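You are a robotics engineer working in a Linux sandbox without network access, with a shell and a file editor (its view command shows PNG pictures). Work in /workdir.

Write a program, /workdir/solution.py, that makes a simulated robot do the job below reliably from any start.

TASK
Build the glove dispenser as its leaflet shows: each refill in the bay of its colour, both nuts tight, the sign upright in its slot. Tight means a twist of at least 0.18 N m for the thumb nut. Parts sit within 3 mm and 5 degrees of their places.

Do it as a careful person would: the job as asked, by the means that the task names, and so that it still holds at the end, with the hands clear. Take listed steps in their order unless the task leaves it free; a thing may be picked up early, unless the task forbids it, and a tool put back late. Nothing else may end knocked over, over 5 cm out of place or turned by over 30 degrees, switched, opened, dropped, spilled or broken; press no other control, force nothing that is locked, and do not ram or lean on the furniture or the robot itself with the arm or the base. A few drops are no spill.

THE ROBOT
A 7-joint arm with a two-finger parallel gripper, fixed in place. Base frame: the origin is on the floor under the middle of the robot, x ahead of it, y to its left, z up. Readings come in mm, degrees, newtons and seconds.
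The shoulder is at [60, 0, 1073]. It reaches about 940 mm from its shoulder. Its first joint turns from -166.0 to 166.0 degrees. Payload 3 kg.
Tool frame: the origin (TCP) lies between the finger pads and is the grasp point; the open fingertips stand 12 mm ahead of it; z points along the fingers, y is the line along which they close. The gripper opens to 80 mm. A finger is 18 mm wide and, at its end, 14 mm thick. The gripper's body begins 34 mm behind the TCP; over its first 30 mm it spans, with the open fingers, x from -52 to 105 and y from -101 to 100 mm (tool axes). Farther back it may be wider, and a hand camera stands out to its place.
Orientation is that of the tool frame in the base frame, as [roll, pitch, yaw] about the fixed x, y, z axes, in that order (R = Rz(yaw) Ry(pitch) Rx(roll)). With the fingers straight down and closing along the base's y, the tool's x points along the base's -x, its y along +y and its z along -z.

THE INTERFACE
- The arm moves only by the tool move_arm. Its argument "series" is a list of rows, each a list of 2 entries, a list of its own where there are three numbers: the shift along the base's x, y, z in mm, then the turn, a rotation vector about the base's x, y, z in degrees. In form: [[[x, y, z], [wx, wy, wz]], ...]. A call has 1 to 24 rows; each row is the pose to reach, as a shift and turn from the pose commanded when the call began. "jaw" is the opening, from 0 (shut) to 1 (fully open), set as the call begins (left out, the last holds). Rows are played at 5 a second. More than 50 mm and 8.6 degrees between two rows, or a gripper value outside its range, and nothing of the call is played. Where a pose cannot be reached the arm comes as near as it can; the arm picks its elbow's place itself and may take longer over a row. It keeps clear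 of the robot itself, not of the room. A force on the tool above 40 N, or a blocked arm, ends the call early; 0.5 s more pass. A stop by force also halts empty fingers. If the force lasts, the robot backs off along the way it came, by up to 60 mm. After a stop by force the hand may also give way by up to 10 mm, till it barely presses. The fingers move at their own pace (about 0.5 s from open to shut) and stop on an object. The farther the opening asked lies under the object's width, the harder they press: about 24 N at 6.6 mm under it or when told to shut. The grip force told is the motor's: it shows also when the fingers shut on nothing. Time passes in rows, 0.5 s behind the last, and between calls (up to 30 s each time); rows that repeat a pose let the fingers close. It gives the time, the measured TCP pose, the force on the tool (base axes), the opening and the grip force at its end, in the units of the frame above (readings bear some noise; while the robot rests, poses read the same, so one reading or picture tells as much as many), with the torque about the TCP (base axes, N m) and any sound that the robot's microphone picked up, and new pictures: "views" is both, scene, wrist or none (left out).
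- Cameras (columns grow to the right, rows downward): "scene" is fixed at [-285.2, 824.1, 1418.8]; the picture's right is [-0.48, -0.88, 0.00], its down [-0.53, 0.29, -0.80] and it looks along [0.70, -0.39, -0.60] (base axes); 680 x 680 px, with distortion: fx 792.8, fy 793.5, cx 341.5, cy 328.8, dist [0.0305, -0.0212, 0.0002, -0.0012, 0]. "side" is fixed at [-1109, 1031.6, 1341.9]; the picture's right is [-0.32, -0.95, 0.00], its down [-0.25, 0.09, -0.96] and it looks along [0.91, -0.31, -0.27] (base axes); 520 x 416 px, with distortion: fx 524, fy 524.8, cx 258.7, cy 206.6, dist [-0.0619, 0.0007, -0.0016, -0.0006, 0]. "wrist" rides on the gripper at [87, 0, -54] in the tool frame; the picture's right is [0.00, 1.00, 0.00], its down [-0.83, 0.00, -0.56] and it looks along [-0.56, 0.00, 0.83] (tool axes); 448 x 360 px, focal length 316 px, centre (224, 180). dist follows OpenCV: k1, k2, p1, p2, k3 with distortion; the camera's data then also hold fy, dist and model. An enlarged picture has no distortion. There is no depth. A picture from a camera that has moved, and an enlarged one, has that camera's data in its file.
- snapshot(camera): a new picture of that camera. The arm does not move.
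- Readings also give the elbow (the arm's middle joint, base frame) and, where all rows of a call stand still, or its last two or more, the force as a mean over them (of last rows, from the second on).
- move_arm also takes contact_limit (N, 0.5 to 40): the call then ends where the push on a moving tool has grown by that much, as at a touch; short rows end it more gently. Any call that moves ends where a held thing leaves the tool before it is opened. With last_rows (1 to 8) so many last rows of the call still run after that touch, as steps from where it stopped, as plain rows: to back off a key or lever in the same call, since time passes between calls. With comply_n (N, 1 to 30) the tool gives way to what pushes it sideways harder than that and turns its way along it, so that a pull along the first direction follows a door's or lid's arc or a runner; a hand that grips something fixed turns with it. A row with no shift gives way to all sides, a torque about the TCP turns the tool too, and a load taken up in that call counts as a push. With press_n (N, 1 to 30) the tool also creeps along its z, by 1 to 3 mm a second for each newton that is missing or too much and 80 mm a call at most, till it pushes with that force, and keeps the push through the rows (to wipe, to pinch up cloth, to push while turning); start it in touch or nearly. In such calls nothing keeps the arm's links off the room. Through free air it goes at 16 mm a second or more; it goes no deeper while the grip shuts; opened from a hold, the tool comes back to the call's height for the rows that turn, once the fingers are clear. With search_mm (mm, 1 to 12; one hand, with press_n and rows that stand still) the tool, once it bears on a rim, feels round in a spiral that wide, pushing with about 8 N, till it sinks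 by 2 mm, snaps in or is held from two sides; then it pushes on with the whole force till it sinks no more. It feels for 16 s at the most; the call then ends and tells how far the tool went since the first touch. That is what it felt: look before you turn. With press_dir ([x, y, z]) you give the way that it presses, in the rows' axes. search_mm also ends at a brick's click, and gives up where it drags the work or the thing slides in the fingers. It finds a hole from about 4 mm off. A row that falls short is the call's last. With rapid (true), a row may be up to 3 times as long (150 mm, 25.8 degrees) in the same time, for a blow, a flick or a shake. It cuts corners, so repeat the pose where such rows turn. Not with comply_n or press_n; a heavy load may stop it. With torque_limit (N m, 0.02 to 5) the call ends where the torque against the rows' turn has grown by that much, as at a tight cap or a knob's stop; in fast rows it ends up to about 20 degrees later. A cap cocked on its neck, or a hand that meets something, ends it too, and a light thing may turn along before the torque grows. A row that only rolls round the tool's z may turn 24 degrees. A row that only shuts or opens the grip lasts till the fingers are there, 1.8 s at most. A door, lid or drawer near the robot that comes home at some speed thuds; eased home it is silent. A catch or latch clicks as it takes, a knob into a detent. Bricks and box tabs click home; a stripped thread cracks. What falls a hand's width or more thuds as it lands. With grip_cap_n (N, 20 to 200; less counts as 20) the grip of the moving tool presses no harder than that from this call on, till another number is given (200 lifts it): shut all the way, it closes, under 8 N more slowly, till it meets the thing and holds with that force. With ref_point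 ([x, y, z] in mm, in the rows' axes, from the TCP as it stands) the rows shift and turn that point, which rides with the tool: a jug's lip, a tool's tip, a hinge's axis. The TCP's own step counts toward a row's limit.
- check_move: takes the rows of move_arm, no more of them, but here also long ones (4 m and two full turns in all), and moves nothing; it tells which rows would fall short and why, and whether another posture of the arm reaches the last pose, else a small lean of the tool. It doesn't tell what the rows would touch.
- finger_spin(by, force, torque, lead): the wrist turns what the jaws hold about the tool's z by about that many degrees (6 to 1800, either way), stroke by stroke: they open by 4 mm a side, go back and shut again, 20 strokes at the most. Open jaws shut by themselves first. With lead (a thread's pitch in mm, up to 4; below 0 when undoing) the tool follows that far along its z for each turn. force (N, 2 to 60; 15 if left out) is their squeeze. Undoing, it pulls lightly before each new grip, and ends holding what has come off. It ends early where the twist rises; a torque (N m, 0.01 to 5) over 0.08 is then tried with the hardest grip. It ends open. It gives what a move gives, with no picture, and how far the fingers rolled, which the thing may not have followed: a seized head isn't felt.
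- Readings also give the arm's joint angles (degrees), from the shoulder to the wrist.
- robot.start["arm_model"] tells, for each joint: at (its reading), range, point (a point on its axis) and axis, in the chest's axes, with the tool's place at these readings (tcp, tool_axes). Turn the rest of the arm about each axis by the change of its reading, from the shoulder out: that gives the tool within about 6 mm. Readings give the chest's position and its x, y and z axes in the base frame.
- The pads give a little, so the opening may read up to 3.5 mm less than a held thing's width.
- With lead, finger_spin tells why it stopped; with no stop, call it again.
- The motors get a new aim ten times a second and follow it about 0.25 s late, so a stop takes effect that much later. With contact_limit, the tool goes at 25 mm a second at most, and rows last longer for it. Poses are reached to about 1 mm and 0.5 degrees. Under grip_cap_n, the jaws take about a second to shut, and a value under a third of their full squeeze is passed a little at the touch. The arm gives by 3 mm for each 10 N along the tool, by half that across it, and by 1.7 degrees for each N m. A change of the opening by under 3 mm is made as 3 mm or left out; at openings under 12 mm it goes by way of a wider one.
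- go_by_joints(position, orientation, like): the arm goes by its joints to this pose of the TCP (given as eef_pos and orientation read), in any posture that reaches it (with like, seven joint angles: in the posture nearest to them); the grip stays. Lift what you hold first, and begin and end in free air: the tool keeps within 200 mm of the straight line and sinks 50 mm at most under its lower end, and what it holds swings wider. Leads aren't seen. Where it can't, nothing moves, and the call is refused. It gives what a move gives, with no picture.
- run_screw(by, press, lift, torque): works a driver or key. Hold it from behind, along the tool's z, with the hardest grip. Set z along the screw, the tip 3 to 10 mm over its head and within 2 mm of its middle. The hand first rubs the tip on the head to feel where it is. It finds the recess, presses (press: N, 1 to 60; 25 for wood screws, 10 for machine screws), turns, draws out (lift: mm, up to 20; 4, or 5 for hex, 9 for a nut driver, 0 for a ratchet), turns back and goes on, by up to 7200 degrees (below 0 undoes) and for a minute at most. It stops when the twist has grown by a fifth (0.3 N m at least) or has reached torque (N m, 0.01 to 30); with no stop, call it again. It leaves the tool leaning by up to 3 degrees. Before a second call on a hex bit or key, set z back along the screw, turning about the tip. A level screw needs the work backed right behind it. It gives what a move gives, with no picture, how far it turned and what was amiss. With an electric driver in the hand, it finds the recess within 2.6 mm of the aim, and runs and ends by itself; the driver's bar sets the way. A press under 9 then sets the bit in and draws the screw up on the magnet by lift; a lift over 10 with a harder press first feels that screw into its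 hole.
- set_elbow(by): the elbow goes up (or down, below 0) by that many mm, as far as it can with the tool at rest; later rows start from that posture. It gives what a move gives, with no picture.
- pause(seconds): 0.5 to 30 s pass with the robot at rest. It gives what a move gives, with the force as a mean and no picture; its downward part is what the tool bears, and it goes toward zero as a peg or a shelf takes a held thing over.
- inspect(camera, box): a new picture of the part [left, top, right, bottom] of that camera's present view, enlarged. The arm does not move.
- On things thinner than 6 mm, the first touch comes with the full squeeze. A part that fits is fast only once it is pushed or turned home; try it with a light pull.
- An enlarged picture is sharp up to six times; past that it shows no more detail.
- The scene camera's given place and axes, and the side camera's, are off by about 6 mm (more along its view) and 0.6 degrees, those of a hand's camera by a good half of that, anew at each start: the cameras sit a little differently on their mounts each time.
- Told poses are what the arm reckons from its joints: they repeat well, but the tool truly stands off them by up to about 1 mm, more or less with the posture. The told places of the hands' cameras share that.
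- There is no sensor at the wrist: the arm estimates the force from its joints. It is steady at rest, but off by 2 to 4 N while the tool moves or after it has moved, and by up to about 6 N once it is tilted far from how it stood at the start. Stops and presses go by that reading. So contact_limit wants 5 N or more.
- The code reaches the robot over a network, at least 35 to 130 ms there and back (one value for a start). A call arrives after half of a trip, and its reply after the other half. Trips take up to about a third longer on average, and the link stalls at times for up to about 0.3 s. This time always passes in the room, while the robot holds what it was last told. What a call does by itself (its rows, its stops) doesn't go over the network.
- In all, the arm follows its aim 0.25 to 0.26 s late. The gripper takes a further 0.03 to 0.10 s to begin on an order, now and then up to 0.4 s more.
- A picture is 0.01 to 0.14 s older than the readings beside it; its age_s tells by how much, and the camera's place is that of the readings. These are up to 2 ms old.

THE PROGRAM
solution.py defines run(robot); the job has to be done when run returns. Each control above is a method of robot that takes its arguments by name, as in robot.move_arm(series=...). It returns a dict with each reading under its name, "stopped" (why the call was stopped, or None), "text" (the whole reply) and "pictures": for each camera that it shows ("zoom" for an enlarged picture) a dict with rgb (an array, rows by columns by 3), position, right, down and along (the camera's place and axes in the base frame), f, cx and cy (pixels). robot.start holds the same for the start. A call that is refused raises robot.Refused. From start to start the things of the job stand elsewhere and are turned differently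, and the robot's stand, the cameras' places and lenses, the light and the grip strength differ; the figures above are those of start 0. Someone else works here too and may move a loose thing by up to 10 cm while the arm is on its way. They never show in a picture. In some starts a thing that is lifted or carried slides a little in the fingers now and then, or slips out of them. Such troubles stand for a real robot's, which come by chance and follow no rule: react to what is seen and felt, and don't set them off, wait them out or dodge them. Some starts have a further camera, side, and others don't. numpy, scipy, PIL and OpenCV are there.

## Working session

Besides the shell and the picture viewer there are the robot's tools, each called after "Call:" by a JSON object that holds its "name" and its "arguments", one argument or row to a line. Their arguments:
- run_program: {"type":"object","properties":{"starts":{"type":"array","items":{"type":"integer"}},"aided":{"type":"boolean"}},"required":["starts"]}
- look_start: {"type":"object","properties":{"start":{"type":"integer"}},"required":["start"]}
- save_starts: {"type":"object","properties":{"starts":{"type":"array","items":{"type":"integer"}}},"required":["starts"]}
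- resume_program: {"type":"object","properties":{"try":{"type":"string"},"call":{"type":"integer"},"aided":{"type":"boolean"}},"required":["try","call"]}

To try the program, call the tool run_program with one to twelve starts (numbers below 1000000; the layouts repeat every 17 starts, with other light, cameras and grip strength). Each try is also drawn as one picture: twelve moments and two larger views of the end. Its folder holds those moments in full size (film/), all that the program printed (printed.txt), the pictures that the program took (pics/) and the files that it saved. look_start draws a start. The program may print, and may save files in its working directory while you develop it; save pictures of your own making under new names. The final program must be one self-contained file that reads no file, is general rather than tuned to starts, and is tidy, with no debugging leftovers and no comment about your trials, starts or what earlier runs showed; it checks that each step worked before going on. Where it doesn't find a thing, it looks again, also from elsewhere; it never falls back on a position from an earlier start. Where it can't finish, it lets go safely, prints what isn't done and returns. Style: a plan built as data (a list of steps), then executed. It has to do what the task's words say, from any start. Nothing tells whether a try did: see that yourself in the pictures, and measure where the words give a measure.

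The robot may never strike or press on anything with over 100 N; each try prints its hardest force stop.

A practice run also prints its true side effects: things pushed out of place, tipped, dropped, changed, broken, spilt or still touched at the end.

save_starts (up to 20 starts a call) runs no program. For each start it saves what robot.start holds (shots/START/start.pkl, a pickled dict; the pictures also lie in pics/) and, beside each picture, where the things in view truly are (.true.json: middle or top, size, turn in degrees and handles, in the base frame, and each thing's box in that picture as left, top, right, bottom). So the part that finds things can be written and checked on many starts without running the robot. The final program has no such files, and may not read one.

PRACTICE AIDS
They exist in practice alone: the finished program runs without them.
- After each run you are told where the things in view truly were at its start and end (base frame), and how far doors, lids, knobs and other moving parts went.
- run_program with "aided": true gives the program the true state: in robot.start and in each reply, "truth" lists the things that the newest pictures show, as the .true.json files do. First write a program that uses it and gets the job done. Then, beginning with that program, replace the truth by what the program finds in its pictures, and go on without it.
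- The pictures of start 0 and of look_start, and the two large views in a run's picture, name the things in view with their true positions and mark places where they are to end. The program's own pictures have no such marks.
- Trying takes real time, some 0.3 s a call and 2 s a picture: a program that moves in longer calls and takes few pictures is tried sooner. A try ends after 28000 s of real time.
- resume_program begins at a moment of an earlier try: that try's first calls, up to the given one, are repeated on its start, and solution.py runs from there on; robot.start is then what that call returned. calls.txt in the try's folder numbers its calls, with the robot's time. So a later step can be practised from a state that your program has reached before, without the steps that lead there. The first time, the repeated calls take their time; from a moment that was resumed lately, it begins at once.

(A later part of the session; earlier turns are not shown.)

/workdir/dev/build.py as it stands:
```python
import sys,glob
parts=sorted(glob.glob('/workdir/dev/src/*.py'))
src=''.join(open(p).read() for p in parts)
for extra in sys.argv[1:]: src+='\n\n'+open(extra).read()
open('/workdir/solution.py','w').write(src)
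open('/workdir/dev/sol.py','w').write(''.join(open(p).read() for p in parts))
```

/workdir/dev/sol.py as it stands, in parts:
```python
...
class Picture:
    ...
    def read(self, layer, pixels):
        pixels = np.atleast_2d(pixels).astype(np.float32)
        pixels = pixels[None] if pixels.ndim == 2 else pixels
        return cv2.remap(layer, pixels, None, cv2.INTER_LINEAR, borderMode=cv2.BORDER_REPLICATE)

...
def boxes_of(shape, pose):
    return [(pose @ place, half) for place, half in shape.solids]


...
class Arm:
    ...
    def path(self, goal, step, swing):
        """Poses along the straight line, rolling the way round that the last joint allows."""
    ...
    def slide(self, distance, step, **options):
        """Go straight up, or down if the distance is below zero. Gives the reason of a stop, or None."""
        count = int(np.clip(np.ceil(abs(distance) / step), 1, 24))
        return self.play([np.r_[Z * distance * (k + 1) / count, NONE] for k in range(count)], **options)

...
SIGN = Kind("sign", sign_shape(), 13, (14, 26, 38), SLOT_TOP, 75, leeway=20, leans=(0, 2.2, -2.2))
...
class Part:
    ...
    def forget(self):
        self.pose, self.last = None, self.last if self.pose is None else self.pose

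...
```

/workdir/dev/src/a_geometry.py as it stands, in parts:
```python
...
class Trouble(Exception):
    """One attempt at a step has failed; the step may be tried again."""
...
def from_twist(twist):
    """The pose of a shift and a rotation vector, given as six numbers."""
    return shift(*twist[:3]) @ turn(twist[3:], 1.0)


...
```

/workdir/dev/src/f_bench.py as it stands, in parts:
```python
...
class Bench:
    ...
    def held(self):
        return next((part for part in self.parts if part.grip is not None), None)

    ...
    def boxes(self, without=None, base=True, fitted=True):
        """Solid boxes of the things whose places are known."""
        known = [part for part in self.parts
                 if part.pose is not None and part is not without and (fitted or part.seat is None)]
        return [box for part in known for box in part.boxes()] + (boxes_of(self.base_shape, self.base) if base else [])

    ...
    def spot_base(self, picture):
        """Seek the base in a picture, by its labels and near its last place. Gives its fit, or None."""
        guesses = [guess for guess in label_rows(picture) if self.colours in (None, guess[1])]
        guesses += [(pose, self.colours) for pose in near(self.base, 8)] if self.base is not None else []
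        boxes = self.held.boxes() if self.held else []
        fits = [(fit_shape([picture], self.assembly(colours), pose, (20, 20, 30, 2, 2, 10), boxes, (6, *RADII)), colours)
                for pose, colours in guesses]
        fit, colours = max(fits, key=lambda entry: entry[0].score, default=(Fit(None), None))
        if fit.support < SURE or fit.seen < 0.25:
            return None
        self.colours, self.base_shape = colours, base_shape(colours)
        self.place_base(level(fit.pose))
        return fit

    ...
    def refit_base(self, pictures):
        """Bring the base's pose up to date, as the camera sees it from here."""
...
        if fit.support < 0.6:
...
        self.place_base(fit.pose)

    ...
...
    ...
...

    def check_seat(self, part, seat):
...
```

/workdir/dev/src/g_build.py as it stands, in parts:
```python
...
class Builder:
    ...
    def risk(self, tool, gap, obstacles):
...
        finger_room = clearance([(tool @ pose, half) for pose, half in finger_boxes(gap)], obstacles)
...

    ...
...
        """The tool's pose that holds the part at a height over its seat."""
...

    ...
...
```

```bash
                   for _, fit, noise, _ in sightings]

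        def residuals(values):
            mount, base = from_twist(values[:6]), level(self.base) @ from_twist(values[6:])
            errors = [weight @ difference(picture.told @ mount @ inverse(picture.camera) @ fit.pose,
                                          base if known is None else known)
                      for (picture, fit, _, known), weight in zip(sightings, weights)]
            return np.concatenate(errors + [values[:6] / [4, 4, 8, 0.4, 0.4, 0.4], values[9:11] / 0.3])

        solution = least_squares(residuals, np.zeros(12))
        if abs(solution.fun).max() > 8:
            raise Trouble("the looks at the base disagree")
        self.mount, self.base = from_twist(solution.x[:6]), level(self.base) @ from_twist(solution.x[6:])

    def centre_camera(self, offset):
        """Correct the mount by how far off the tool's middle a gripped part seemed to be."""
        self.mount = inverse(self.lens) @ shift(y=-offset) @ self.lens @ self.mount

    def refit_base(self, pictures):
        """Bring the base's pose up to date, as the camera sees it from here."""
        fit = best_fit(pictures, self.assembly(self.colours), near(self.base, 4), (1.5, 1.5, 0.7, 0.05, 0.05, 0.3),
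                       self.boxes(base=False, fitted=False), 0.8, (3, 2, 1.2, 0.8, 0.6))
        if fit.support < 0.6:
            raise BaseMoved("the base is not where it was")
        self.place_base(fit.pose)

    def refine_base(self, close_up):
        """Shift the base's pose so that it is right for the spot that an enlarged picture shows."""
        fit = fit_shape([close_up], self.base_shape, self.base, (1, 1, 0.4, 0.01, 0.01, 0.01), self.boxes(base=False),
                        (1.2, 0.8, 0.5, 0.4))
        if fit.support > SURE:
            self.place_base(fit.pose)

    # the parts in their seats

    def seen_in_seat(self, part, seat, picture):
        """The part's shift and turn from its seat if the picture shows it there, or else None."""
        kind, pose = part.kind, self.base @ seat
        guesses = [pose @ shift(*kind.foot) @ turn(Y, lean) @ shift(*-kind.foot) for lean in kind.leans]
        slack = (1.5, 1.5, 1.5, 1, 1, 0.01 if kind.round else 1)
        fit = best_fit([picture], kind.shape, guesses, slack, self.boxes(without=part), 0.9)
        distance, angle = apart(fit.pose, pose)
        if fit.support > 0.6 and fit.colour > 0.4 and fit.seen > 0.15 and distance < 3.5 and angle < 3.5:
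            return to_twist(inverse(pose) @ fit.pose)
        return None

    def book(self, part, seat):
        part.seat, part.pose = seat, self.base @ seat

    def check_seat(self, part, seat):
        """Look at a seat, from several sides if need be, and book the part as fitted if it sits there."""
        for side in (None, 50, -50):
            picture = self.look_at(carry(self.base @ seat, -part.kind.foot), side, 240, 24)
            part.seat, part.pose = None, self.base @ seat
            try:
                self.refit_base([picture])
            finally:
                part.forget()
            off = self.seen_in_seat(part, seat, picture)
            if off is not None:
                self.book(part, seat @ from_twist(off * [1, 1, 0, 0, 1, 1] if part.kind is SIGN else off * [1, 1, 0, 0, 0, 1]))
                return True
        return False

    def check_all(self):
        """Make sure that every part is still in its seat."""
        unseen = list(self.parts)
        for side in (0, 70, -70, 35, -35):
            picture = self.look_at(carry(self.base, Z * 60), side, 320, 30)
            self.refit_base([picture])
            unseen = [part for part in unseen if self.seen_in_seat(part, part.seat, picture) is None]
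            if not unseen:
                return
        raise Trouble("not seen in place: " + ", ".join(part.kind.name for part in unseen))

    # the loose parts

    def see_loose(self, part):
        """Make sure that a part still stands where it was, and bring its pose up to date."""
        pictures = [self.snap()]
        if part.kind.round:
            pictures.append(self.zoom(pictures[0], [part.pose[:3, 3]], 60))
        slack = (4, 4, 1.5, 0.5, 0.5, 0.01 if part.kind.round else 4)
        fit = best_fit(pictures, part.kind.shape, near(part.pose, 4), slack, self.boxes(without=part), 0.85)
        if fit.support < SURE or fit.colour < 0.45:
            raise (Trouble if part.seat is None else BaseMoved)(f"the {part.kind.name} is not where it was")
        part.pose = fit.pose

    def spot_part(self, part, picture, middle):
        """Seek a part round the middle of a picture, where no other thing is known to be."""
        kind, boxes = part.kind, self.boxes(without=part)
        rest = shift(z=self.table + TRAY_FLOOR) @ shift(*-kind.foot)
        fits = [fit_shape([picture], kind.shape, guess, (10, 10, 2, 0.5, 0.5, 0.01 if kind.round else 10), boxes)
                for guess in search_picture(picture, kind.shape, rest, middle, 300, 1 if kind.round else 180, 6)]
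        fits = [fit for fit in fits if fit.support > SURE and fit.colour > 0.75 and fit.seen > 0.6
                and clearance(Part(kind, fit.pose).boxes(), boxes) > -3]
        part.pose = max(fits, key=lambda fit: fit.score, default=Fit(None)).pose

    def missing(self):
        return [part for part in self.parts if part.pose is None]

    def views(self):
        """Targets, sides and distances for looks over the table, and at where missing parts last were."""
        middle = self.base[:3, 3]
        radius = np.linalg.norm((middle - self.arm.shoulder)[:2])
        for further, side in itertools.product((50, -100), (0, 70, -70)):
            for swing in (30, 0, -30):
                yield self.around(middle, swing * 620 / max(radius, 500), radius + further), side, 440
            for part in self.parts:
                if part.pose is None and part.last is not None:
                    yield np.r_[part.last[:2, 3], self.table], side, 340

    def survey(self):
        """Look over the table until all the parts are found."""
        for target, side, distance in self.views():
            if not self.missing():
                return
            picture = self.look_at(target, side, distance, 20)
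            for part in self.missing():
                self.spot_part(part, picture, target)
        if self.missing():
            raise Trouble("nowhere to be seen: " + ", ".join(part.kind.name for part in self.missing()))


EOF
cat > dev/src/g_build.py <<'EOF'
# ---------------------------------------------------------------- handling the parts

TOUCH = 10      # the push, in N, that ends a part's way down
TWIST = 0.35    # the twist, in N m, that the nuts are given
IN_PAD_PLANE = np.array([1, 0, 1, 0, 1, 0])
PITCHES = (0, 7, 14, 20, 26, -8, -16)
CARRY = 153     # how far over the plate a part's foot is carried
HOVER = 12      # how far over its entry a part is lined up
UNFIT = 10      # the cost of a pose that the hand cannot take


@dataclass
class Grasp:
    tool: np.ndarray = None     # the tool's pose that takes the part
    grip: np.ndarray = None     # the part's pose in the tool's frame
    gap: float = None           # the opening on the way in
    seat: np.ndarray = None     # the part's place on the base, either way round
    cost: float = UNFIT


class Builder:
    """Takes parts, brings them to their seats and checks the outcome."""

    def __init__(self, robot):
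        self.arm = Arm(robot)
        self.bench = Bench(self.arm, robot.start)
        self.seat = None
        self.centred = False

    # taking

    def risk(self, tool, gap, obstacles):
        """Zero where the hand has room and reach to spare, UNFIT or more where it does not fit."""
        room = clearance([(tool @ pose, half) for pose, half in body_boxes()], obstacles)
        finger_room = clearance([(tool @ pose, half) for pose, half in finger_boxes(gap)], obstacles)
        return (self.arm.strain(tool) + 4 * max(0, 1 - room / 14) ** 2 + max(0, 1 - finger_room / 5)
                + UNFIT * (room < 2 or finger_room < 0.5))

    def seat_risk(self, kind, seat, grip, obstacles):
        viewing = self.viewing_pose(kind, seat, grip, kind.entry + HOVER)
        return (self.risk(self.bench.base @ seat @ inverse(grip), kind.width + 6, obstacles)
                + min(3, self.arm.strain(viewing) / 2))

    def plan_grasp(self, part, seat):
        """The grasp that suits both the part's present place and its seat."""
        kind, obstacles = part.kind, self.bench.boxes(without=part)
        spins = [turn(Z, angle) for angle in range(0, 360, 10 if kind.round else 180)]
        sides = (0, 6, -6, 12, -12, 18, -18) if kind is BAR else (0,)
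        holds = [(0.4 * rank + abs(pitch) / 14,
                  hand_pose((0, offset, kind.shape.half[2] - kind.depth + abs(pitch) / 6), 90, pitch))
                 for rank, offset in enumerate(kind.offsets) for pitch in ((0,) if kind.round else PITCHES)]
        ways = sorted(((3 / extra + abs(side) / 8, side, kind.width + extra + 2 * abs(side))
                       for side in sides for extra in (8, 12, 18)), key=first)
        best = Grasp()
        for awkward, hold in sorted(holds, key=first):
            cost, place = min(((awkward + self.seat_risk(kind, seat @ spin, inverse(hold), obstacles), seat @ spin)
                               for spin in spins), key=first)
            for (more, side, gap), spin in itertools.product(ways, spins):
                if cost + more < best.cost:
                    tool = level(part.pose) @ spin @ shift(side) @ hold
                    grasp = Grasp(tool, inverse(hold), gap, place, cost + more + self.risk(tool, gap, obstacles))
                    best = min(best, grasp, key=lambda option: option.cost)
        return best

    def surround(self, part, seat):
        """Set the open fingers round a part, with looks at it on the way. Gives the grasp."""
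        arm, bench, kind = self.arm, self.bench, part.kind
        above = None
        for _ in range(4):
            grasp = self.plan_grasp(part, seat)
            if grasp.tool is None:
                raise Trouble(f"no room to take the {kind.name}")
            if above is not None and np.all(np.array(apart(raised(grasp.tool, 60), above)) < (15, 11)):
                break
            above = raised(grasp.tool, 60)
            bench.travel(above)
            bench.see_loose(part)
        clear = kind.depth + FINGER_TIP + 8
        arm.move(raised(grasp.tool, clear), step=20, jaw=grasp.gap / OPENING)
        hold = inverse(level(part.pose)) @ grasp.tool
        bench.see_loose(part)
        grasp.tool = level(part.pose) @ hold
        arm.settle(raised(grasp.tool, clear), grasp.tool[:3, 3] + Z * clear)
        if arm.slide(grasp.tool[2, 3] - arm.pose[2, 3], 5, contact_limit=7):
            raise Trouble(f"the fingers met something on their way round the {kind.name}")
        return grasp

    def take(self, part, seat):
        """Take the part from where it stands, and note its seat, turned the way that suits the grasp."""
        arm, grasp = self.arm, self.surround(part, seat)
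        arm.set_jaws(0)
        if not self.holds(part.kind):
            raise Trouble(f"the fingers missed the {part.kind.name}")
        part.grip = from_twist(to_twist(inverse(arm.pose) @ grasp.tool) * IN_PAD_PLANE) @ grasp.grip
        part.last, self.seat = arm.pose @ part.grip, grasp.seat
        if stop := arm.slide(25, 6):
            raise Trouble(stop)

    def holds(self, kind):
        return max(kind.width - 4, kind.width / 2) < self.arm.gap < kind.width + 1.5

    # bringing to the seat

    def see_load(self, pictures):
        """Bring the held part's pose in the fingers up to date."""
        bench, part, tool = self.bench, self.bench.held, self.arm.pose
        side = 0.4 if self.centred else 1.5
        slack = (2, side, 2, 0.5, 1.5, 0.01) if part.kind.round else (4, side, 3, 0.35, 4, 0.25)
        slips = sorted(itertools.product((0, 7, -7), (0, 6, -6), (0, 6, -6, 12, -12)), key=np.linalg.norm)
        guesses = [tool @ shift(x, 0, z) @ turn(Y, pitch) @ part.grip for x, z, pitch in slips]
        fit = best_fit(pictures, part.kind.shape, guesses, slack, boxes_of(bench.base_shape, bench.base), 0.8,
                       (*RADII, 0.4), tool[:3, :3])
        if fit.support < 0.55 or not self.holds(part.kind):
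            raise BadGrip(f"the {part.kind.name} does not sit in the fingers as it should")
        part.grip, part.pose = inverse(tool) @ fit.pose, fit.pose

    def centre_camera(self):
        """The first part in the fingers shows where the tool's middle truly is."""
        part = self.bench.held
        self.see_load([self.bench.snap()])
        offset = carry(part.grip, inverse(part.grip)[:3, 3] * [0, 1, 1])[1]
        self.bench.centre_camera(offset)
        part.grip, self.centred = shift(y=-offset) @ part.grip, True

    def over_seat(self, height):
        """The tool's pose that holds the part at a height over its seat."""
        return self.bench.base @ raised(self.seat, height) @ inverse(self.bench.held.grip)

    def off_seat(self):
        """The held part's shift and turn from its seat, in the seat's axes."""
        return to_twist(inverse(self.bench.base @ self.seat) @ self.arm.pose @ self.bench.held.grip)

    def entry_point(self, kind, seat, grip):
        """Where the part's end on the camera's side first meets the base."""
        return carry(self.bench.base @ raised(seat, kind.entry), kind.foot + Y * kind.mark * np.sign(grip[0, 1]))

    def viewing_pose(self, kind, seat, grip, height):
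        """Over the seat, but held back or aside so that the camera sees the entry past the part."""
        base, entry = self.bench.base, self.entry_point(kind, seat, grip)
        tool = base @ raised(seat, height) @ inverse(grip)
        if kind is BAR:
            return tool @ shift(y=26 * np.sign((base[:3, 3] - entry) @ tool[:3, 1]))
        camera = tool @ self.bench.lens
        sight, forward = camera[:3, :3] @ [0, -0.46, 1], unit(tool[:3, 0] * [1, 1, 0])
        back = (camera[:3, 3] + sight * (entry[2] - camera[2, 3]) / sight[2] - entry) @ forward
        return shift(*(-np.clip(back, 0, 60 if kind.round else 25) * forward)) @ tool

    def line_up(self):
        """Bring the held part near its entry, by looks at it and at the base from two heights."""
        arm, bench, part = self.arm, self.bench, self.bench.held
        kind = part.kind
        for height, go in ((CARRY - carry(self.seat, kind.foot)[2], bench.travel), (kind.entry + HOVER, arm.move)):
            over = self.over_seat(height)
            aside = difference(over, self.viewing_pose(kind, self.seat, part.grip, height))[:3]
            options = [shift(*(aside * share)) @ over for share in (1, 0.8, 0.6, 0.4, 0.2)]
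            go(next((pose for pose in options if arm.strain(pose) < UNFIT), over))
            if not self.centred:
                self.centre_camera()
            whole, entry = bench.snap(), self.entry_point(kind, self.seat, part.grip)
            end = Y * kind.mark * np.sign(part.grip[0, 1])
            if kind.round or kind is BAR:
                close, own = bench.zoom(whole, [entry], 45), bench.zoom(whole, [carry(part.pose, end)], 70)
            else:
                close = own = bench.zoom(whole, [entry, carry(part.pose, end + kind.foot)], 50)
            self.see_load([whole, own])
            bench.refit_base([whole, close])
            if self.risk(self.over_seat(0), kind.width, bench.boxes(without=part)) >= UNFIT:
                raise BadGrip(f"the hand cannot bring the {kind.name} home with this grip")
        bench.refine_base(close)

    def lower(self, push):
        height = self.off_seat()[2]
        self.arm.slide(-height - 3, 4 if height > 15 else 2, contact_limit=push)

    def feel_round(self):
        self.arm.play([np.zeros(6)] * 5, press_n=10, search_mm=3, press_dir=[0, 0, -1])

    def straighten(self, height):
        """Set the held part true about the point where it has entered: a cheek's stud, or the middle of its foot."""
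        arm, part = self.arm, self.bench.held
        pivot = part.kind.foot + Z * min(part.kind.entry - height, 2 * part.kind.shape.half[2]) / 2
        pivot = carry(part.grip, pivot + Y * STUD_Y * self.seat[1, 1] * (part.kind is CHEEK))
        goal = self.over_seat(height + 2)
        goal = shift(*(carry(arm.pose, pivot) - carry(goal, pivot))[:2]) @ goal
        arm.move(goal, step=3, swing=1)
        arm.settle(goal, carry(goal, pivot))

    def insert(self):
        """Lower the held part until it bears. Where it catches on a rim, feel round; where it jams, set it true."""
        arm, bench, part = self.arm, self.bench, self.bench.held
        kind, goal = part.kind, self.over_seat(part.kind.entry + 4)
        arm.move(raised(goal, 5), step=15, swing=3)
        arm.slide(goal[2, 3] - arm.pose[2, 3], 4)
        arm.settle(goal, carry(goal @ part.grip, kind.foot))
        if not arm.slide(-9, 2, contact_limit=TOUCH):
            self.lower(TOUCH)
        jam = np.inf
        for _ in range(6):
            whole = bench.snap()
            self.see_load([whole, bench.zoom(whole, [arm.pose[:3, 3]], 70)] if kind.round else [whole])
            off = self.off_seat()
            aside, height, tilt = np.linalg.norm(off[:2]), off[2], abs(off[3]) * (not kind.round)
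            highest = height + kind.mark * np.radians(tilt)
            if height > -3.5 and highest < 4.5 and aside < 7:
                return
            entered = highest < kind.entry - 3
            if highest < 4.5 or tilt > 8 or not entered and (aside > 2.5 or tilt > 2):
                break
            if entered and height < jam - 2:
                jam = height
                self.straighten(height)
                self.lower(1.5 * TOUCH)
            else:
                self.feel_round()
        raise Trouble(f"the {kind.name} does not go into its place")

    def let_go(self):
        """Ease the push and open. A short step first keeps the fingers from swinging out against a neighbour."""
        arm, part = self.arm, self.bench.held
        if arm.force[2] > 5:
            arm.slide(0.3 * (arm.force[2] - 3), 1)
        if part.kind is not SIGN:
            arm.set_jaws(arm.gap - 1)
        part.pose = arm.pose @ part.grip
        arm.set_jaws(part.kind.width + part.kind.leeway)
        part.grip = None

    def put_back(self):
        """Set the held part down where it was taken from."""
        arm, part = self.arm, self.bench.held
        tool = level(part.last) @ inverse(part.grip)
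        self.bench.travel(raised(tool, 25))
        arm.settle(raised(tool, 25), carry(part.last, part.kind.foot) + Z * 25)
        arm.slide(-35, 2, contact_limit=TOUCH)
        if part.kind is SIGN and arm.pose[2, 3] > tool[2, 3] + 5:
            self.feel_round()
        self.let_go()

    def stand_upright(self, sign):
        """Where the sign has tipped against a wall of its slot, stand it up by a pinch."""
        for _ in range(3):
            off = self.bench.seen_in_seat(sign, self.seat, self.bench.snap())
            if off is not None and abs(off[4]) < 1:
                return
            self.arm.set_jaws(0)
            self.arm.set_jaws(SIGN.width + SIGN.leeway)

    def fit(self, place):
        """Bring a part to the named place, and make sure that it sits there."""
        bench = self.bench
        kind, seat = places(bench.colours)[place]
        if not bench.held:
            loose = [part for part in bench.parts if part.kind is kind and part.seat is None]
            for part in loose:
                if part.pose is None and apart(part.last, bench.base @ seat)[0] < 200 and bench.check_seat(part, seat):
                    return
            bench.survey()
            self.take(min(loose, key=lambda part: self.plan_grasp(part, seat).cost), seat)
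        part = bench.held
        self.line_up()
        self.insert()
        self.let_go()
        if kind is SIGN:
            self.stand_upright(part)
        if kind is NUT:
            bench.book(part, self.seat)
            return
        self.arm.slide(40, 8)
        if not bench.check_seat(part, self.seat):
            raise Trouble(f"the {kind.name} does not sit in its place")

    # the nuts

    def follow_nut(self, nut, home):
        """Keep the open fingers level with a nut on its stud. Gives the nut's height over its home."""
        arm, bench = self.arm, self.bench
        bench.see_loose(nut)
        point = carry(nut.pose, -NUT.foot - Z * NUT.depth)
        if np.linalg.norm((point - arm.pose[:3, 3])[:2]) < 3.5:
            point[:2] = arm.pose[:2, 3]
        tool = hand_pose(point, heading_of(arm.pose))
        arm.move(tool, step=5)
        arm.settle(tool, point)
        height = (inverse(bench.base @ home) @ nut.pose)[2, 3]
        nut.seat = raised(home, height)
        return height

    def stands_fast(self):
        """Turn a nut on with the hardest grip. Once it stands fast, its facets ripple through the pads."""
        arm = self.arm
        arm.move(arm.pose @ turn(Z, -np.clip(arm.joints[6] - arm.roll_range[1] + 135, 0, 135)))
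        arm.set_jaws(0)
        gaps = []
        for angle in (55, 7, 7, 7, 7, 7, 7, 7):
            arm.move(arm.pose @ turn(Z, angle))
            gaps.append(arm.gap)
        arm.set_jaws(NUT.width + NUT.leeway)
        return np.diff(gaps).max() > 0.15 and np.diff(gaps).min() < -0.15

    def tighten(self, place):
        """Spin the nut at the named place down its stud until it takes the full twist."""
        arm, bench = self.arm, self.bench
        home = raised(places(bench.colours)[place][1], -THREAD)
        nut = next(part for part in bench.parts if part.seat is not None and apart(part.seat, home)[0] < 12)
        if apart(arm.pose, nut.pose)[0] > 20:
            self.surround(nut, nut.seat)
        height, risen = np.inf, None
        for _ in range(8):
            before, height = height, self.follow_nut(nut, home)
            if height < (2 if risen or height > before - 0.4 else 0.6) and self.stands_fast():
                break
            start = arm.pose[2, 3]
            turns = float(np.clip(height + 0.8, 0.5, 5))
            risen = arm.note(arm.ask("finger_spin", by=round(360 * turns), force=60, torque=TWIST, lead=1.0))
            nut.pose = raised(nut.pose, arm.pose[2, 3] - start)
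        else:
            raise Trouble("the thumb nut does not come tight")
        arm.slide(40, 8)
        try:
            if not bench.check_seat(nut, home):
                raise Trouble("the thumb nut does not sit in its place")
        finally:
            bench.book(nut, home if nut.seat is None else nut.seat)

    # the other steps

    def find(self, thing):
        {"base": self.bench.find_base, "parts": self.bench.survey}[thing]()

    def calibrate(self, _):
        self.bench.calibrate()

    def check(self, _):
        self.bench.check_all()

    def withdraw(self, _):
        self.bench.travel(self.bench.park)

    def get_clear(self):
        """Take stock of what the fingers hold, and rise over everything."""
        arm, bench, part = self.arm, self.bench, self.bench.held
        arm.rest()
        if part and not self.holds(part.kind):
            part.pose, part.grip = arm.pose @ part.grip, None
        if not bench.held and arm.reply["finger_force"] > 5:
            arm.set_jaws(arm.gap + 12)
        arm.slide(max(5, bench.safe_height - arm.pose[2, 3]), 8)

    def recover(self, trouble):
        """Make ready for another attempt at a step."""
        bench = self.bench
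        self.get_clear()
        if bench.held and isinstance(trouble, BadGrip):
            self.put_back()
            self.get_clear()
        if not bench.held:
            for part in bench.parts:
                if part.seat is None:
                    part.forget()
        if bench.base is not None and isinstance(trouble, BaseMoved):
            bench.follow_base()

    def give_up(self):
        """Put down what is held and get the hand out of the way."""
        for _ in range(ATTEMPTS):
            with contextlib.suppress(Trouble):
                self.get_clear()
                if self.bench.held:
                    self.put_back()
                    self.get_clear()
                return


EOF
cat > dev/src/h_plan.py <<'EOF'
# ---------------------------------------------------------------- the plan

ATTEMPTS = 6


@dataclass(frozen=True)
class Step:
    action: str     # a method of Builder
    thing: str

    def __str__(self):
        return f"{self.action} the {self.thing}"


PLAN = [
    Step("find", "base"),
    Step("calibrate", "hand camera"),
    Step("find", "parts"),
    Step("fit", "left cheek"),
    Step("fit", "right cheek"),
    Step("fit", "blue refill"),
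    Step("fit", "green refill"),
    Step("fit", "orange refill"),
    Step("fit", "keeper bar"),
    Step("fit", "left thumb nut"),
    Step("tighten", "left thumb nut"),
    Step("fit", "right thumb nut"),
    Step("tighten", "right thumb nut"),
    Step("fit", "sign"),
    Step("check", "dispenser"),
    Step("withdraw", "hand"),
]


def carry_out(builder, step):
    """Attempt a step until it works. Gives the last trouble if it never does, or else None."""
    trouble = None
    for _ in range(ATTEMPTS):
        try:
            if trouble:
                builder.recover(trouble)
            getattr(builder, step.action)(step.thing)
            return None
        except Trouble as new:
            trouble = new
    return trouble


def run(robot):
    builder = Builder(robot)
    for number, step in enumerate(PLAN):
        if trouble := carry_out(builder, step):
            builder.give_up()
            print(f"Could not {step}: {trouble}.")
            print("Not done:", "; ".join(map(str, PLAN[number:])))
            return
    print("The dispenser is built.")
EOF
python - <<'EOF'
def sub(path, old, new, count=1):
    s=open(path).read(); assert old in s, (path, old); open(path,'w').write(s.replace(old,new,count))
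sub('/workdir/dev/src/a_geometry.py','import itertools\n','import contextlib\nimport itertools\n')
sub('/workdir/dev/src/b_shapes.py','''def hand_boxes(gap):
    """The fingers, body, cameras and wrist, as boxes in the tool's frame."""''','''def body_boxes():
    """The gripper's body, the cameras and the wrist, as boxes in the tool's frame."""''')
sub('/workdir/dev/src/b_shapes.py','return finger_boxes(gap) + boxes + wrist','return boxes + wrist')
EOF
cat > dev/dbg.py <<'EOF'
import sys, pickle, traceback, time as _time
np.set_printoptions(precision=2, suppress=True, linewidth=220)
LOG = []; STATES = {}; CUR = {}
class Spy:
    def __init__(self, robot):
        self._r = robot; self.start = robot.start; self.Refused = robot.Refused; self.n = 0; self.truth = {}; CUR["spy"] = self
    def __getattr__(self, name):
        def call(**kw):
            r = getattr(self._r, name)(**kw); self.n += 1
            for t in r.get("truth") or []:
                if not all(k in t for k in ("centre", "yaw", "tilt")): continue
                old = self.truth.setdefault(t["name"], [])
                if not any(np.linalg.norm(np.subtract(t["centre"], o["centre"])) < 1.9 and abs(wrap(t["yaw"] - o["yaw"])) < 1.9 and abs(t["tilt"] - o["tilt"]) < 1.9 for o in old):
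                    old.append(t); print("   TRUE", t["name"], t["centre"], t["yaw"], t["tilt"])
            if "eef_pos" in r and name not in ("snapshot", "inspect"):
                o = {k: (round(float(v), 2) if isinstance(v, float) else v) for k, v in kw.items() if k != "series"}
                s = kw.get("series")
                print(f"  #{self.n} t{r['time_s']:.0f} {name[:6]} {len(s) if s else ''} {s[-1] if s else ''} {o or ''} -> {r['eef_pos']} F{r['contact_force']} g{r['finger_gap']}/{r['finger_force']} q7 {r['joint angles'][6]} ez {r['elbow'][2]:.0f} {r['stopped'] or ''}")
                if r["stopped"] or name not in ("move_arm", "pause") or "sound" in r["text"] or "hear" in r["text"]: print("     TEXT", " | ".join(l for l in r["text"].splitlines() if not l.startswith(("time_s", "eef_pos", "orient", "contact_f", "finger_g", "finger_f", "joint", "elbow", "chest", "truth"))))
            return r
        return call
_fit_shape = fit_shape
def overlay(pic, shape, pose, boxes):
    k = 1.4
    im = cv2.resize((255 * (np.clip(pic.image[..., ::-1], 0, 255) / 255.) ** .7).astype(np.uint8), None, fx=k, fy=k, interpolation=cv2.INTER_CUBIC)
    m = Matches(pic, shape, pose, boxes, 0.6)
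    if m.count:
        for u, ok in zip(pic.project(carry(pose, m.local))[0], m.near * m.firmness):
            cv2.circle(im, tuple((((u + .5) * k - .5) * 8).astype(int).tolist()), 7, (0, 255, 0) if ok > .5 else (0, 0, 255), -1, cv2.LINE_AA, 3)
    return im
def fit_shape(pictures, shape, guess, slack, boxes=(), *a, **kw):
    f = _fit_shape(pictures, shape, guess, slack, boxes, *a, **kw); CUR["fits"] = CUR.get("fits", 0) + 1
    who = sys._getframe(1).f_code.co_name
    if who in ("refine_base",): show(f, who, 1, pictures, shape, guess, boxes)
    return f
def show(f, who, tries, pictures, shape, guess, boxes):
    n = len(LOG); LOG.append(0)
    print(f" FIT{n} {who} x{tries} sup {f.support:.2f} col {f.colour:.2f} seen {f.seen:.2f} moved {to_twist(inverse(guess) @ f.pose)} at {f.pose[:3, 3]} yaw {bearing(f.pose[:3, 0]):.2f} pics {[getattr(p, 'n', None) for p in pictures]}")
    cv2.imwrite(f"fit{n:03d}.jpg", np.hstack([overlay(p, shape, f.pose, boxes) for p in pictures]))
    be = CUR["builder"].bench
    STATES[n] = dict(who=who, pics=[(getattr(p, "n", None), p.camera, p.fingers) for p in pictures], tool=be.arm.pose, gap=be.arm.gap, mount=be.mount, base=be.base, colours=be.colours, seat=CUR["builder"].seat,
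                     parts=[(p.kind.name, p.pose, p.last, p.grip, p.seat) for p in be.parts], guess=guess, result=f.pose)
_best_fit = best_fit
def best_fit(pictures, shape, guesses, slack, boxes, *a, **kw):
    CUR["fits"] = 0
    f = _best_fit(pictures, shape, guesses, slack, boxes, *a, **kw)
    show(f, sys._getframe(1).f_code.co_name, CUR["fits"] - 1, pictures, shape, guesses[0], boxes)
    return f
_picture = Bench.picture
def _numbered(self, data):
    p = _picture(self, data); p.n = CUR["spy"].n; return p
Bench.picture = _numbered
_init = Builder.__init__
def _binit(self, robot):
    _init(self, robot); CUR["builder"] = self
Builder.__init__ = _binit
def _trace(cls, name):
    fn = getattr(cls, name)
    def w(self, *a, **k):
        if name not in ("plan_grasp", "off_seat", "spot_base", "seen_in_seat"): print(f"> {name}", *[x if isinstance(x, str) else x.name if isinstance(x, Kind) else x.kind.name for x in a if isinstance(x, (Kind, Part, str))])
        try:
            r = fn(self, *a, **k)
        except Trouble as e:
            if not hasattr(e, "told"): print(f"! {name}: {type(e).__name__} {e}"); e.told = 1
            raise
        if name == "plan_grasp": print(f" GRASP {a[0].kind.name} cost {r.cost:.2f}", "" if r.tool is None else f"gap {r.gap} grip {to_twist(inverse(r.grip))[:3]} pitch {np.degrees(np.arccos(min(1,-r.tool[2,2]))):.0f} posture {np.array(self.arm.posture(r.tool))} {np.array(self.arm.posture(self.bench.base @ r.seat @ inverse(r.grip)))}")
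        if name == "off_seat": print(" OFF", r)
        if name == "spot_base": print(" SPOT", r and (round(r.support, 2), round(r.seen, 2), r.pose[:3, 3], round(bearing(r.pose[:3, 0]), 2)))
        if name == "seen_in_seat": print(" SEAT", a[0].kind.name, r)
        if name in ("follow_nut", "stands_fast"): print(" HEIGHT", name, r)
        if name == "centre_camera" and cls is Bench: print(" CENTRE", a)
        if name == "calibrate" and cls is Bench: print(" MOUNT", to_twist(self.mount), "BASE", self.base[:3, 3], bearing(self.base[:3, 0]))
        if name == "survey": print(" PARTS", [(p.kind.name, None if p.pose is None else np.round(p.pose[:3, 3], 1).tolist()) for p in self.parts if p.seat is None])
        return r
    setattr(cls, name, w)
for _n in "find_base follow_base calibrate centre_camera spot_base seen_in_seat check_seat check_all survey".split(): _trace(Bench, _n)
for _n in "plan_grasp surround take line_up feel_round straighten insert off_seat let_go put_back stand_upright fit follow_nut stands_fast tighten withdraw recover give_up".split(): _trace(Builder, _n)
_run = run
def run(robot):
    print("wall", _time.strftime("%H:%M:%S"))
    try:
        _run(Spy(robot))
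    except Exception:
        print(traceback.format_exc()[-700:])
    pickle.dump(STATES, open("states.pkl", "wb"))
    print("cpu", _time.process_time(), "wall", _time.strftime("%H:%M:%S")); print(("\u200b" * 1) + " " * 2600)
EOF
python dev/build.py dev/dbg.py && python -m pyflakes dev/sol.py 2>/dev/null; python -c "
import sys; sys.path.insert(0,'dev'); import sol"; sed -i 's/try: return b.plan_grasp(p,seat).cost if p.pose is not None else 999/try: return b.plan_grasp(p,seat).cost if p.pose is not None else 999/; s/if c<99:/if c<10:/' dev/off.py; time python dev/off.py; cat runs/022_start6/calls.txt | sed -n '1,12p' | cut -c1-150; ls runs/022_start6/pics | head -12
```

```text
0 che 0.2/0/-0 | che 0.7/0/7 | blu 1.9/14/7 | gre 1.3/14/-0 | ora 0.7/-0/-0 | kee 3.3/50/-0 | thu 0.2/0/-0 | thu 1.3/0/-0 | sig 0.2/14/-0
1 che 0.7/0/7 | che 0.7/0/7 | blu 3.4/28/20 | gre 1.4/0/7 | ora 0.7/-0/-0 | kee 1.0/50/-0 | thu 0.2/0/-0 | thu 1.6/0/-0 | sig 0.2/14/-0
2 che 0.2/0/-0 | che 0.7/0/7 | blu 2.1/-0/14 | gre 1.3/14/-0 | ora 0.7/-0/-0 | kee 2.1/50/-0 | thu 0.2/0/-0 | thu 1.4/0/-0 | sig 0.2/14/-0
3 che 0.2/0/-0 | che 0.3/0/-0 | blu 0.9/-0/-0 | gre 0.9/-0/-0 | ora 0.7/-0/-0 | kee 1.0/50/-0 | thu 0.2/0/-0 | thu 1.3/0/-0 | sig 0.2/14/-0
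4 che 0.2/0/-0 | che 0.2/0/-0 | blu 0.9/-0/-0 | gre 0.9/-0/-0 | ora 0.7/-0/-0 | kee 1.0/50/-0 | thu 0.2/0/-0 | thu 1.5/0/-0 | sig 0.2/14/-0
5 che 0.6/0/-0 | che 0.2/0/-0 | blu 1.1/-0/-0 | gre 0.9/-0/-0 | ora 0.7/-0/-0 | kee 1.0/50/-0 | thu 0.7/0/-0 | thu 1.5/0/-0 | sig 0.2/14/-0
6 che 0.2/0/-0 | che 0.7/0/7 | blu 1.4/0/7 | gre 0.9/-0/-0 | ora 1.5/28/-0 | kee 1.0/50/-0 | thu 0.2/0/-0 | thu 1.4/0/-0 | sig 0.2/14/-0
7 che 0.7/0/7 | che 1.1/0/7 | blu 1.8/14/7 | gre 1.2/-0/-0 | ora 0.7/-0/-0 | kee 1.0/50/-0 | thu 0.2/0/-0 | thu 2.0/0/-0 | sig 0.2/14/-0
8 che 0.7/0/7 | che 0.7/0/7 | blu 2.8/28/14 | gre 2.0/-0/14 | ora 1.2/0/7 | kee 1.0/50/-0 | thu 0.2/0/-0 | thu 1.5/0/-0 | sig 0.2/14/-0
9 che 0.2/0/-0 | che 0.2/0/-0 | blu 0.9/-0/-0 | gre 0.9/-0/-0 | ora 1.1/14/-0 | kee 1.0/50/-0 | thu 0.2/0/-0 | thu 1.5/0/-0 | sig 0.2/14/-0
10 che 0.2/0/-0 | che 0.2/0/-0 | blu 0.9/-0/-0 | gre 0.9/-0/-0 | ora 0.7/-0/-0 | kee 1.0/50/-0 | thu 0.2/0/-0 | thu 1.5/0/-0 | sig 0.2/14/-0
11 che 0.2/0/-0 | che 0.2/0/-0 | blu 1.4/0/7 | gre 0.9/-0/-0 | ora 0.7/-0/-0 | kee 2.5/50/-0 | thu 0.2/0/-0 | thu 1.4/0/-0 | sig 0.2/14/-0
12 che 0.2/0/-0 | che 0.2/0/-0 | blu 2.6/0/-16 | gre 1.0/-0/-0 | ora 0.7/-0/-0 | kee 1.0/50/-0 | thu 0.2/0/-0 | thu 1.6/0/-0 | sig 0.2/14/-0
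13 che 0.2/0/-0 | che 0.7/0/7 | blu 2.4/14/14 | gre 1.6/0/-8 | ora 1.0/-0/-0 | kee 1.2/50/-0 | thu 0.2/0/-0 | thu 1.7/0/-0 | sig 0.2/14/-0
14 che 0.2/0/-0 | che 0.7/0/7 | blu 1.9/14/7 | gre 0.9/-0/-0 | ora 1.6/28/-0 | kee 1.0/50/-0 | thu 0.2/0/-0 | thu 1.5/0/-0 | sig 0.2/14/-0
15 che 0.7/0/7 | che 0.7/0/7 | blu 0.9/-0/-0 | gre 0.9/-0/-0 | ora 0.7/-0/-0 | kee 1.0/50/-0 | thu 0.2/0/-0 | thu 1.5/0/-0 | sig 0.2/14/-0
16 che 0.4/0/-0 | che 0.7/0/7 | blu 1.6/0/-8 | gre 1.2/-0/-0 | ora 0.7/-0/-0 | kee 1.7/50/-0 | thu 0.2/0/-0 | thu 1.7/0/-0 | sig 1.3/14/14
1 0.1 s snapshot
2 3.5 s move_arm
3 3.6 s snapshot
4 7.1 s move_arm
5 7.2 s snapshot
6 9.4 s move_arm
7 9.5 s snapshot
8 12.6 s move_arm
9 12.7 s snapshot
10 16.1 s move_arm
11 16.2 s snapshot
12 16.7 s snapshot
000_scene.json
000_scene.png
000_side.json
000_side.png
000_wrist.json
000_wrist.png
001_scene.json
001_scene.png
003_wrist.json
003_wrist.png
006_wrist.json
006_wrist.png
real	0m44.848s
user	0m44.627s
sys	0m0.188s
```

```bash
cd /workdir && python - <<'EOF'
def sub(path, old, new, count=1):
    s=open(path).read(); assert old in s, (path, old); open(path,'w').write(s.replace(old,new,count))
F='dev/src/f_bench.py'; G='dev/src/g_build.py'
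sub(F,'''    def refit_base(self, pictures):
        """Bring the base's pose up to date, as the camera sees it from here."""''','''    def refit_base(self, pictures, in_front=()):
        """Bring the base's pose up to date, as the camera sees it from here."""''')
sub(F,'self.boxes(base=False, fitted=False), 0.8,','self.boxes(base=False, fitted=False) + list(in_front), 0.8,')
sub(F,'''            part.seat, part.pose = None, self.base @ seat
            try:
                self.refit_base([picture])
            finally:
                part.forget()
            off = self.seen_in_seat(part, seat, picture)
            if off is not None:
                self.book(part, seat @ from_twist(off * [1, 1, 0, 0, 1, 1] if part.kind is SIGN else off * [1, 1, 0, 0, 0, 1]))
''','''            self.refit_base([picture], boxes_of(part.kind.shape, self.base @ seat))
            off = self.seen_in_seat(part, seat, picture)
            if off is not None:
                self.book(part, seat @ from_twist(off * [1, 1, 0, 0, part.kind is SIGN, 1]))
''')
sub(F,'boxes = self.held.boxes() if self.held else []','boxes = boxes_of(self.held.kind.shape, self.arm.pose @ self.held.grip) if self.held else []')
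sub(G,'''        try:
            if not bench.check_seat(nut, home):
                raise Trouble("the thumb nut does not sit in its place")
        finally:
            bench.book(nut, home if nut.seat is None else nut.seat)
''','''        if not bench.check_seat(nut, home):
            raise Trouble("the thumb nut does not sit in its place")
''')
sub(G,'''        self.arm.slide(40, 8)
        if not bench.check_seat(part, self.seat):''','''        part.forget()
        self.arm.slide(40, 8)
        if not bench.check_seat(part, self.seat):''')
sub(G,'bench.base @ seat)[0] < 200','bench.base @ seat)[0] < 130')
sub(G,'self.risk(self.over_seat(0), kind.width','self.risk(self.over_seat(4), kind.width')
EOF
python dev/build.py dev/dbg.py && python -c "
import sys; sys.path.insert(0,'dev'); import sol"; grep -h "check_seat x" runs/022_*/printed.txt | awk '{print $5,$7,$9}' | sort -k2 -n | head -5;  grep -h "check_seat x" runs/022_*/printed.txt | awk '{print $5,$7,$9}' | sort -k3 -n | head -3
```

```text
0.57 0.79 0.53
0.99 0.94 1.00
0.99 0.98 1.00
0.65 1.00 1.00
0.73 1.00 1.00
0.57 0.79 0.53
0.94 1.00 0.75
1.00 1.00 0.77
```

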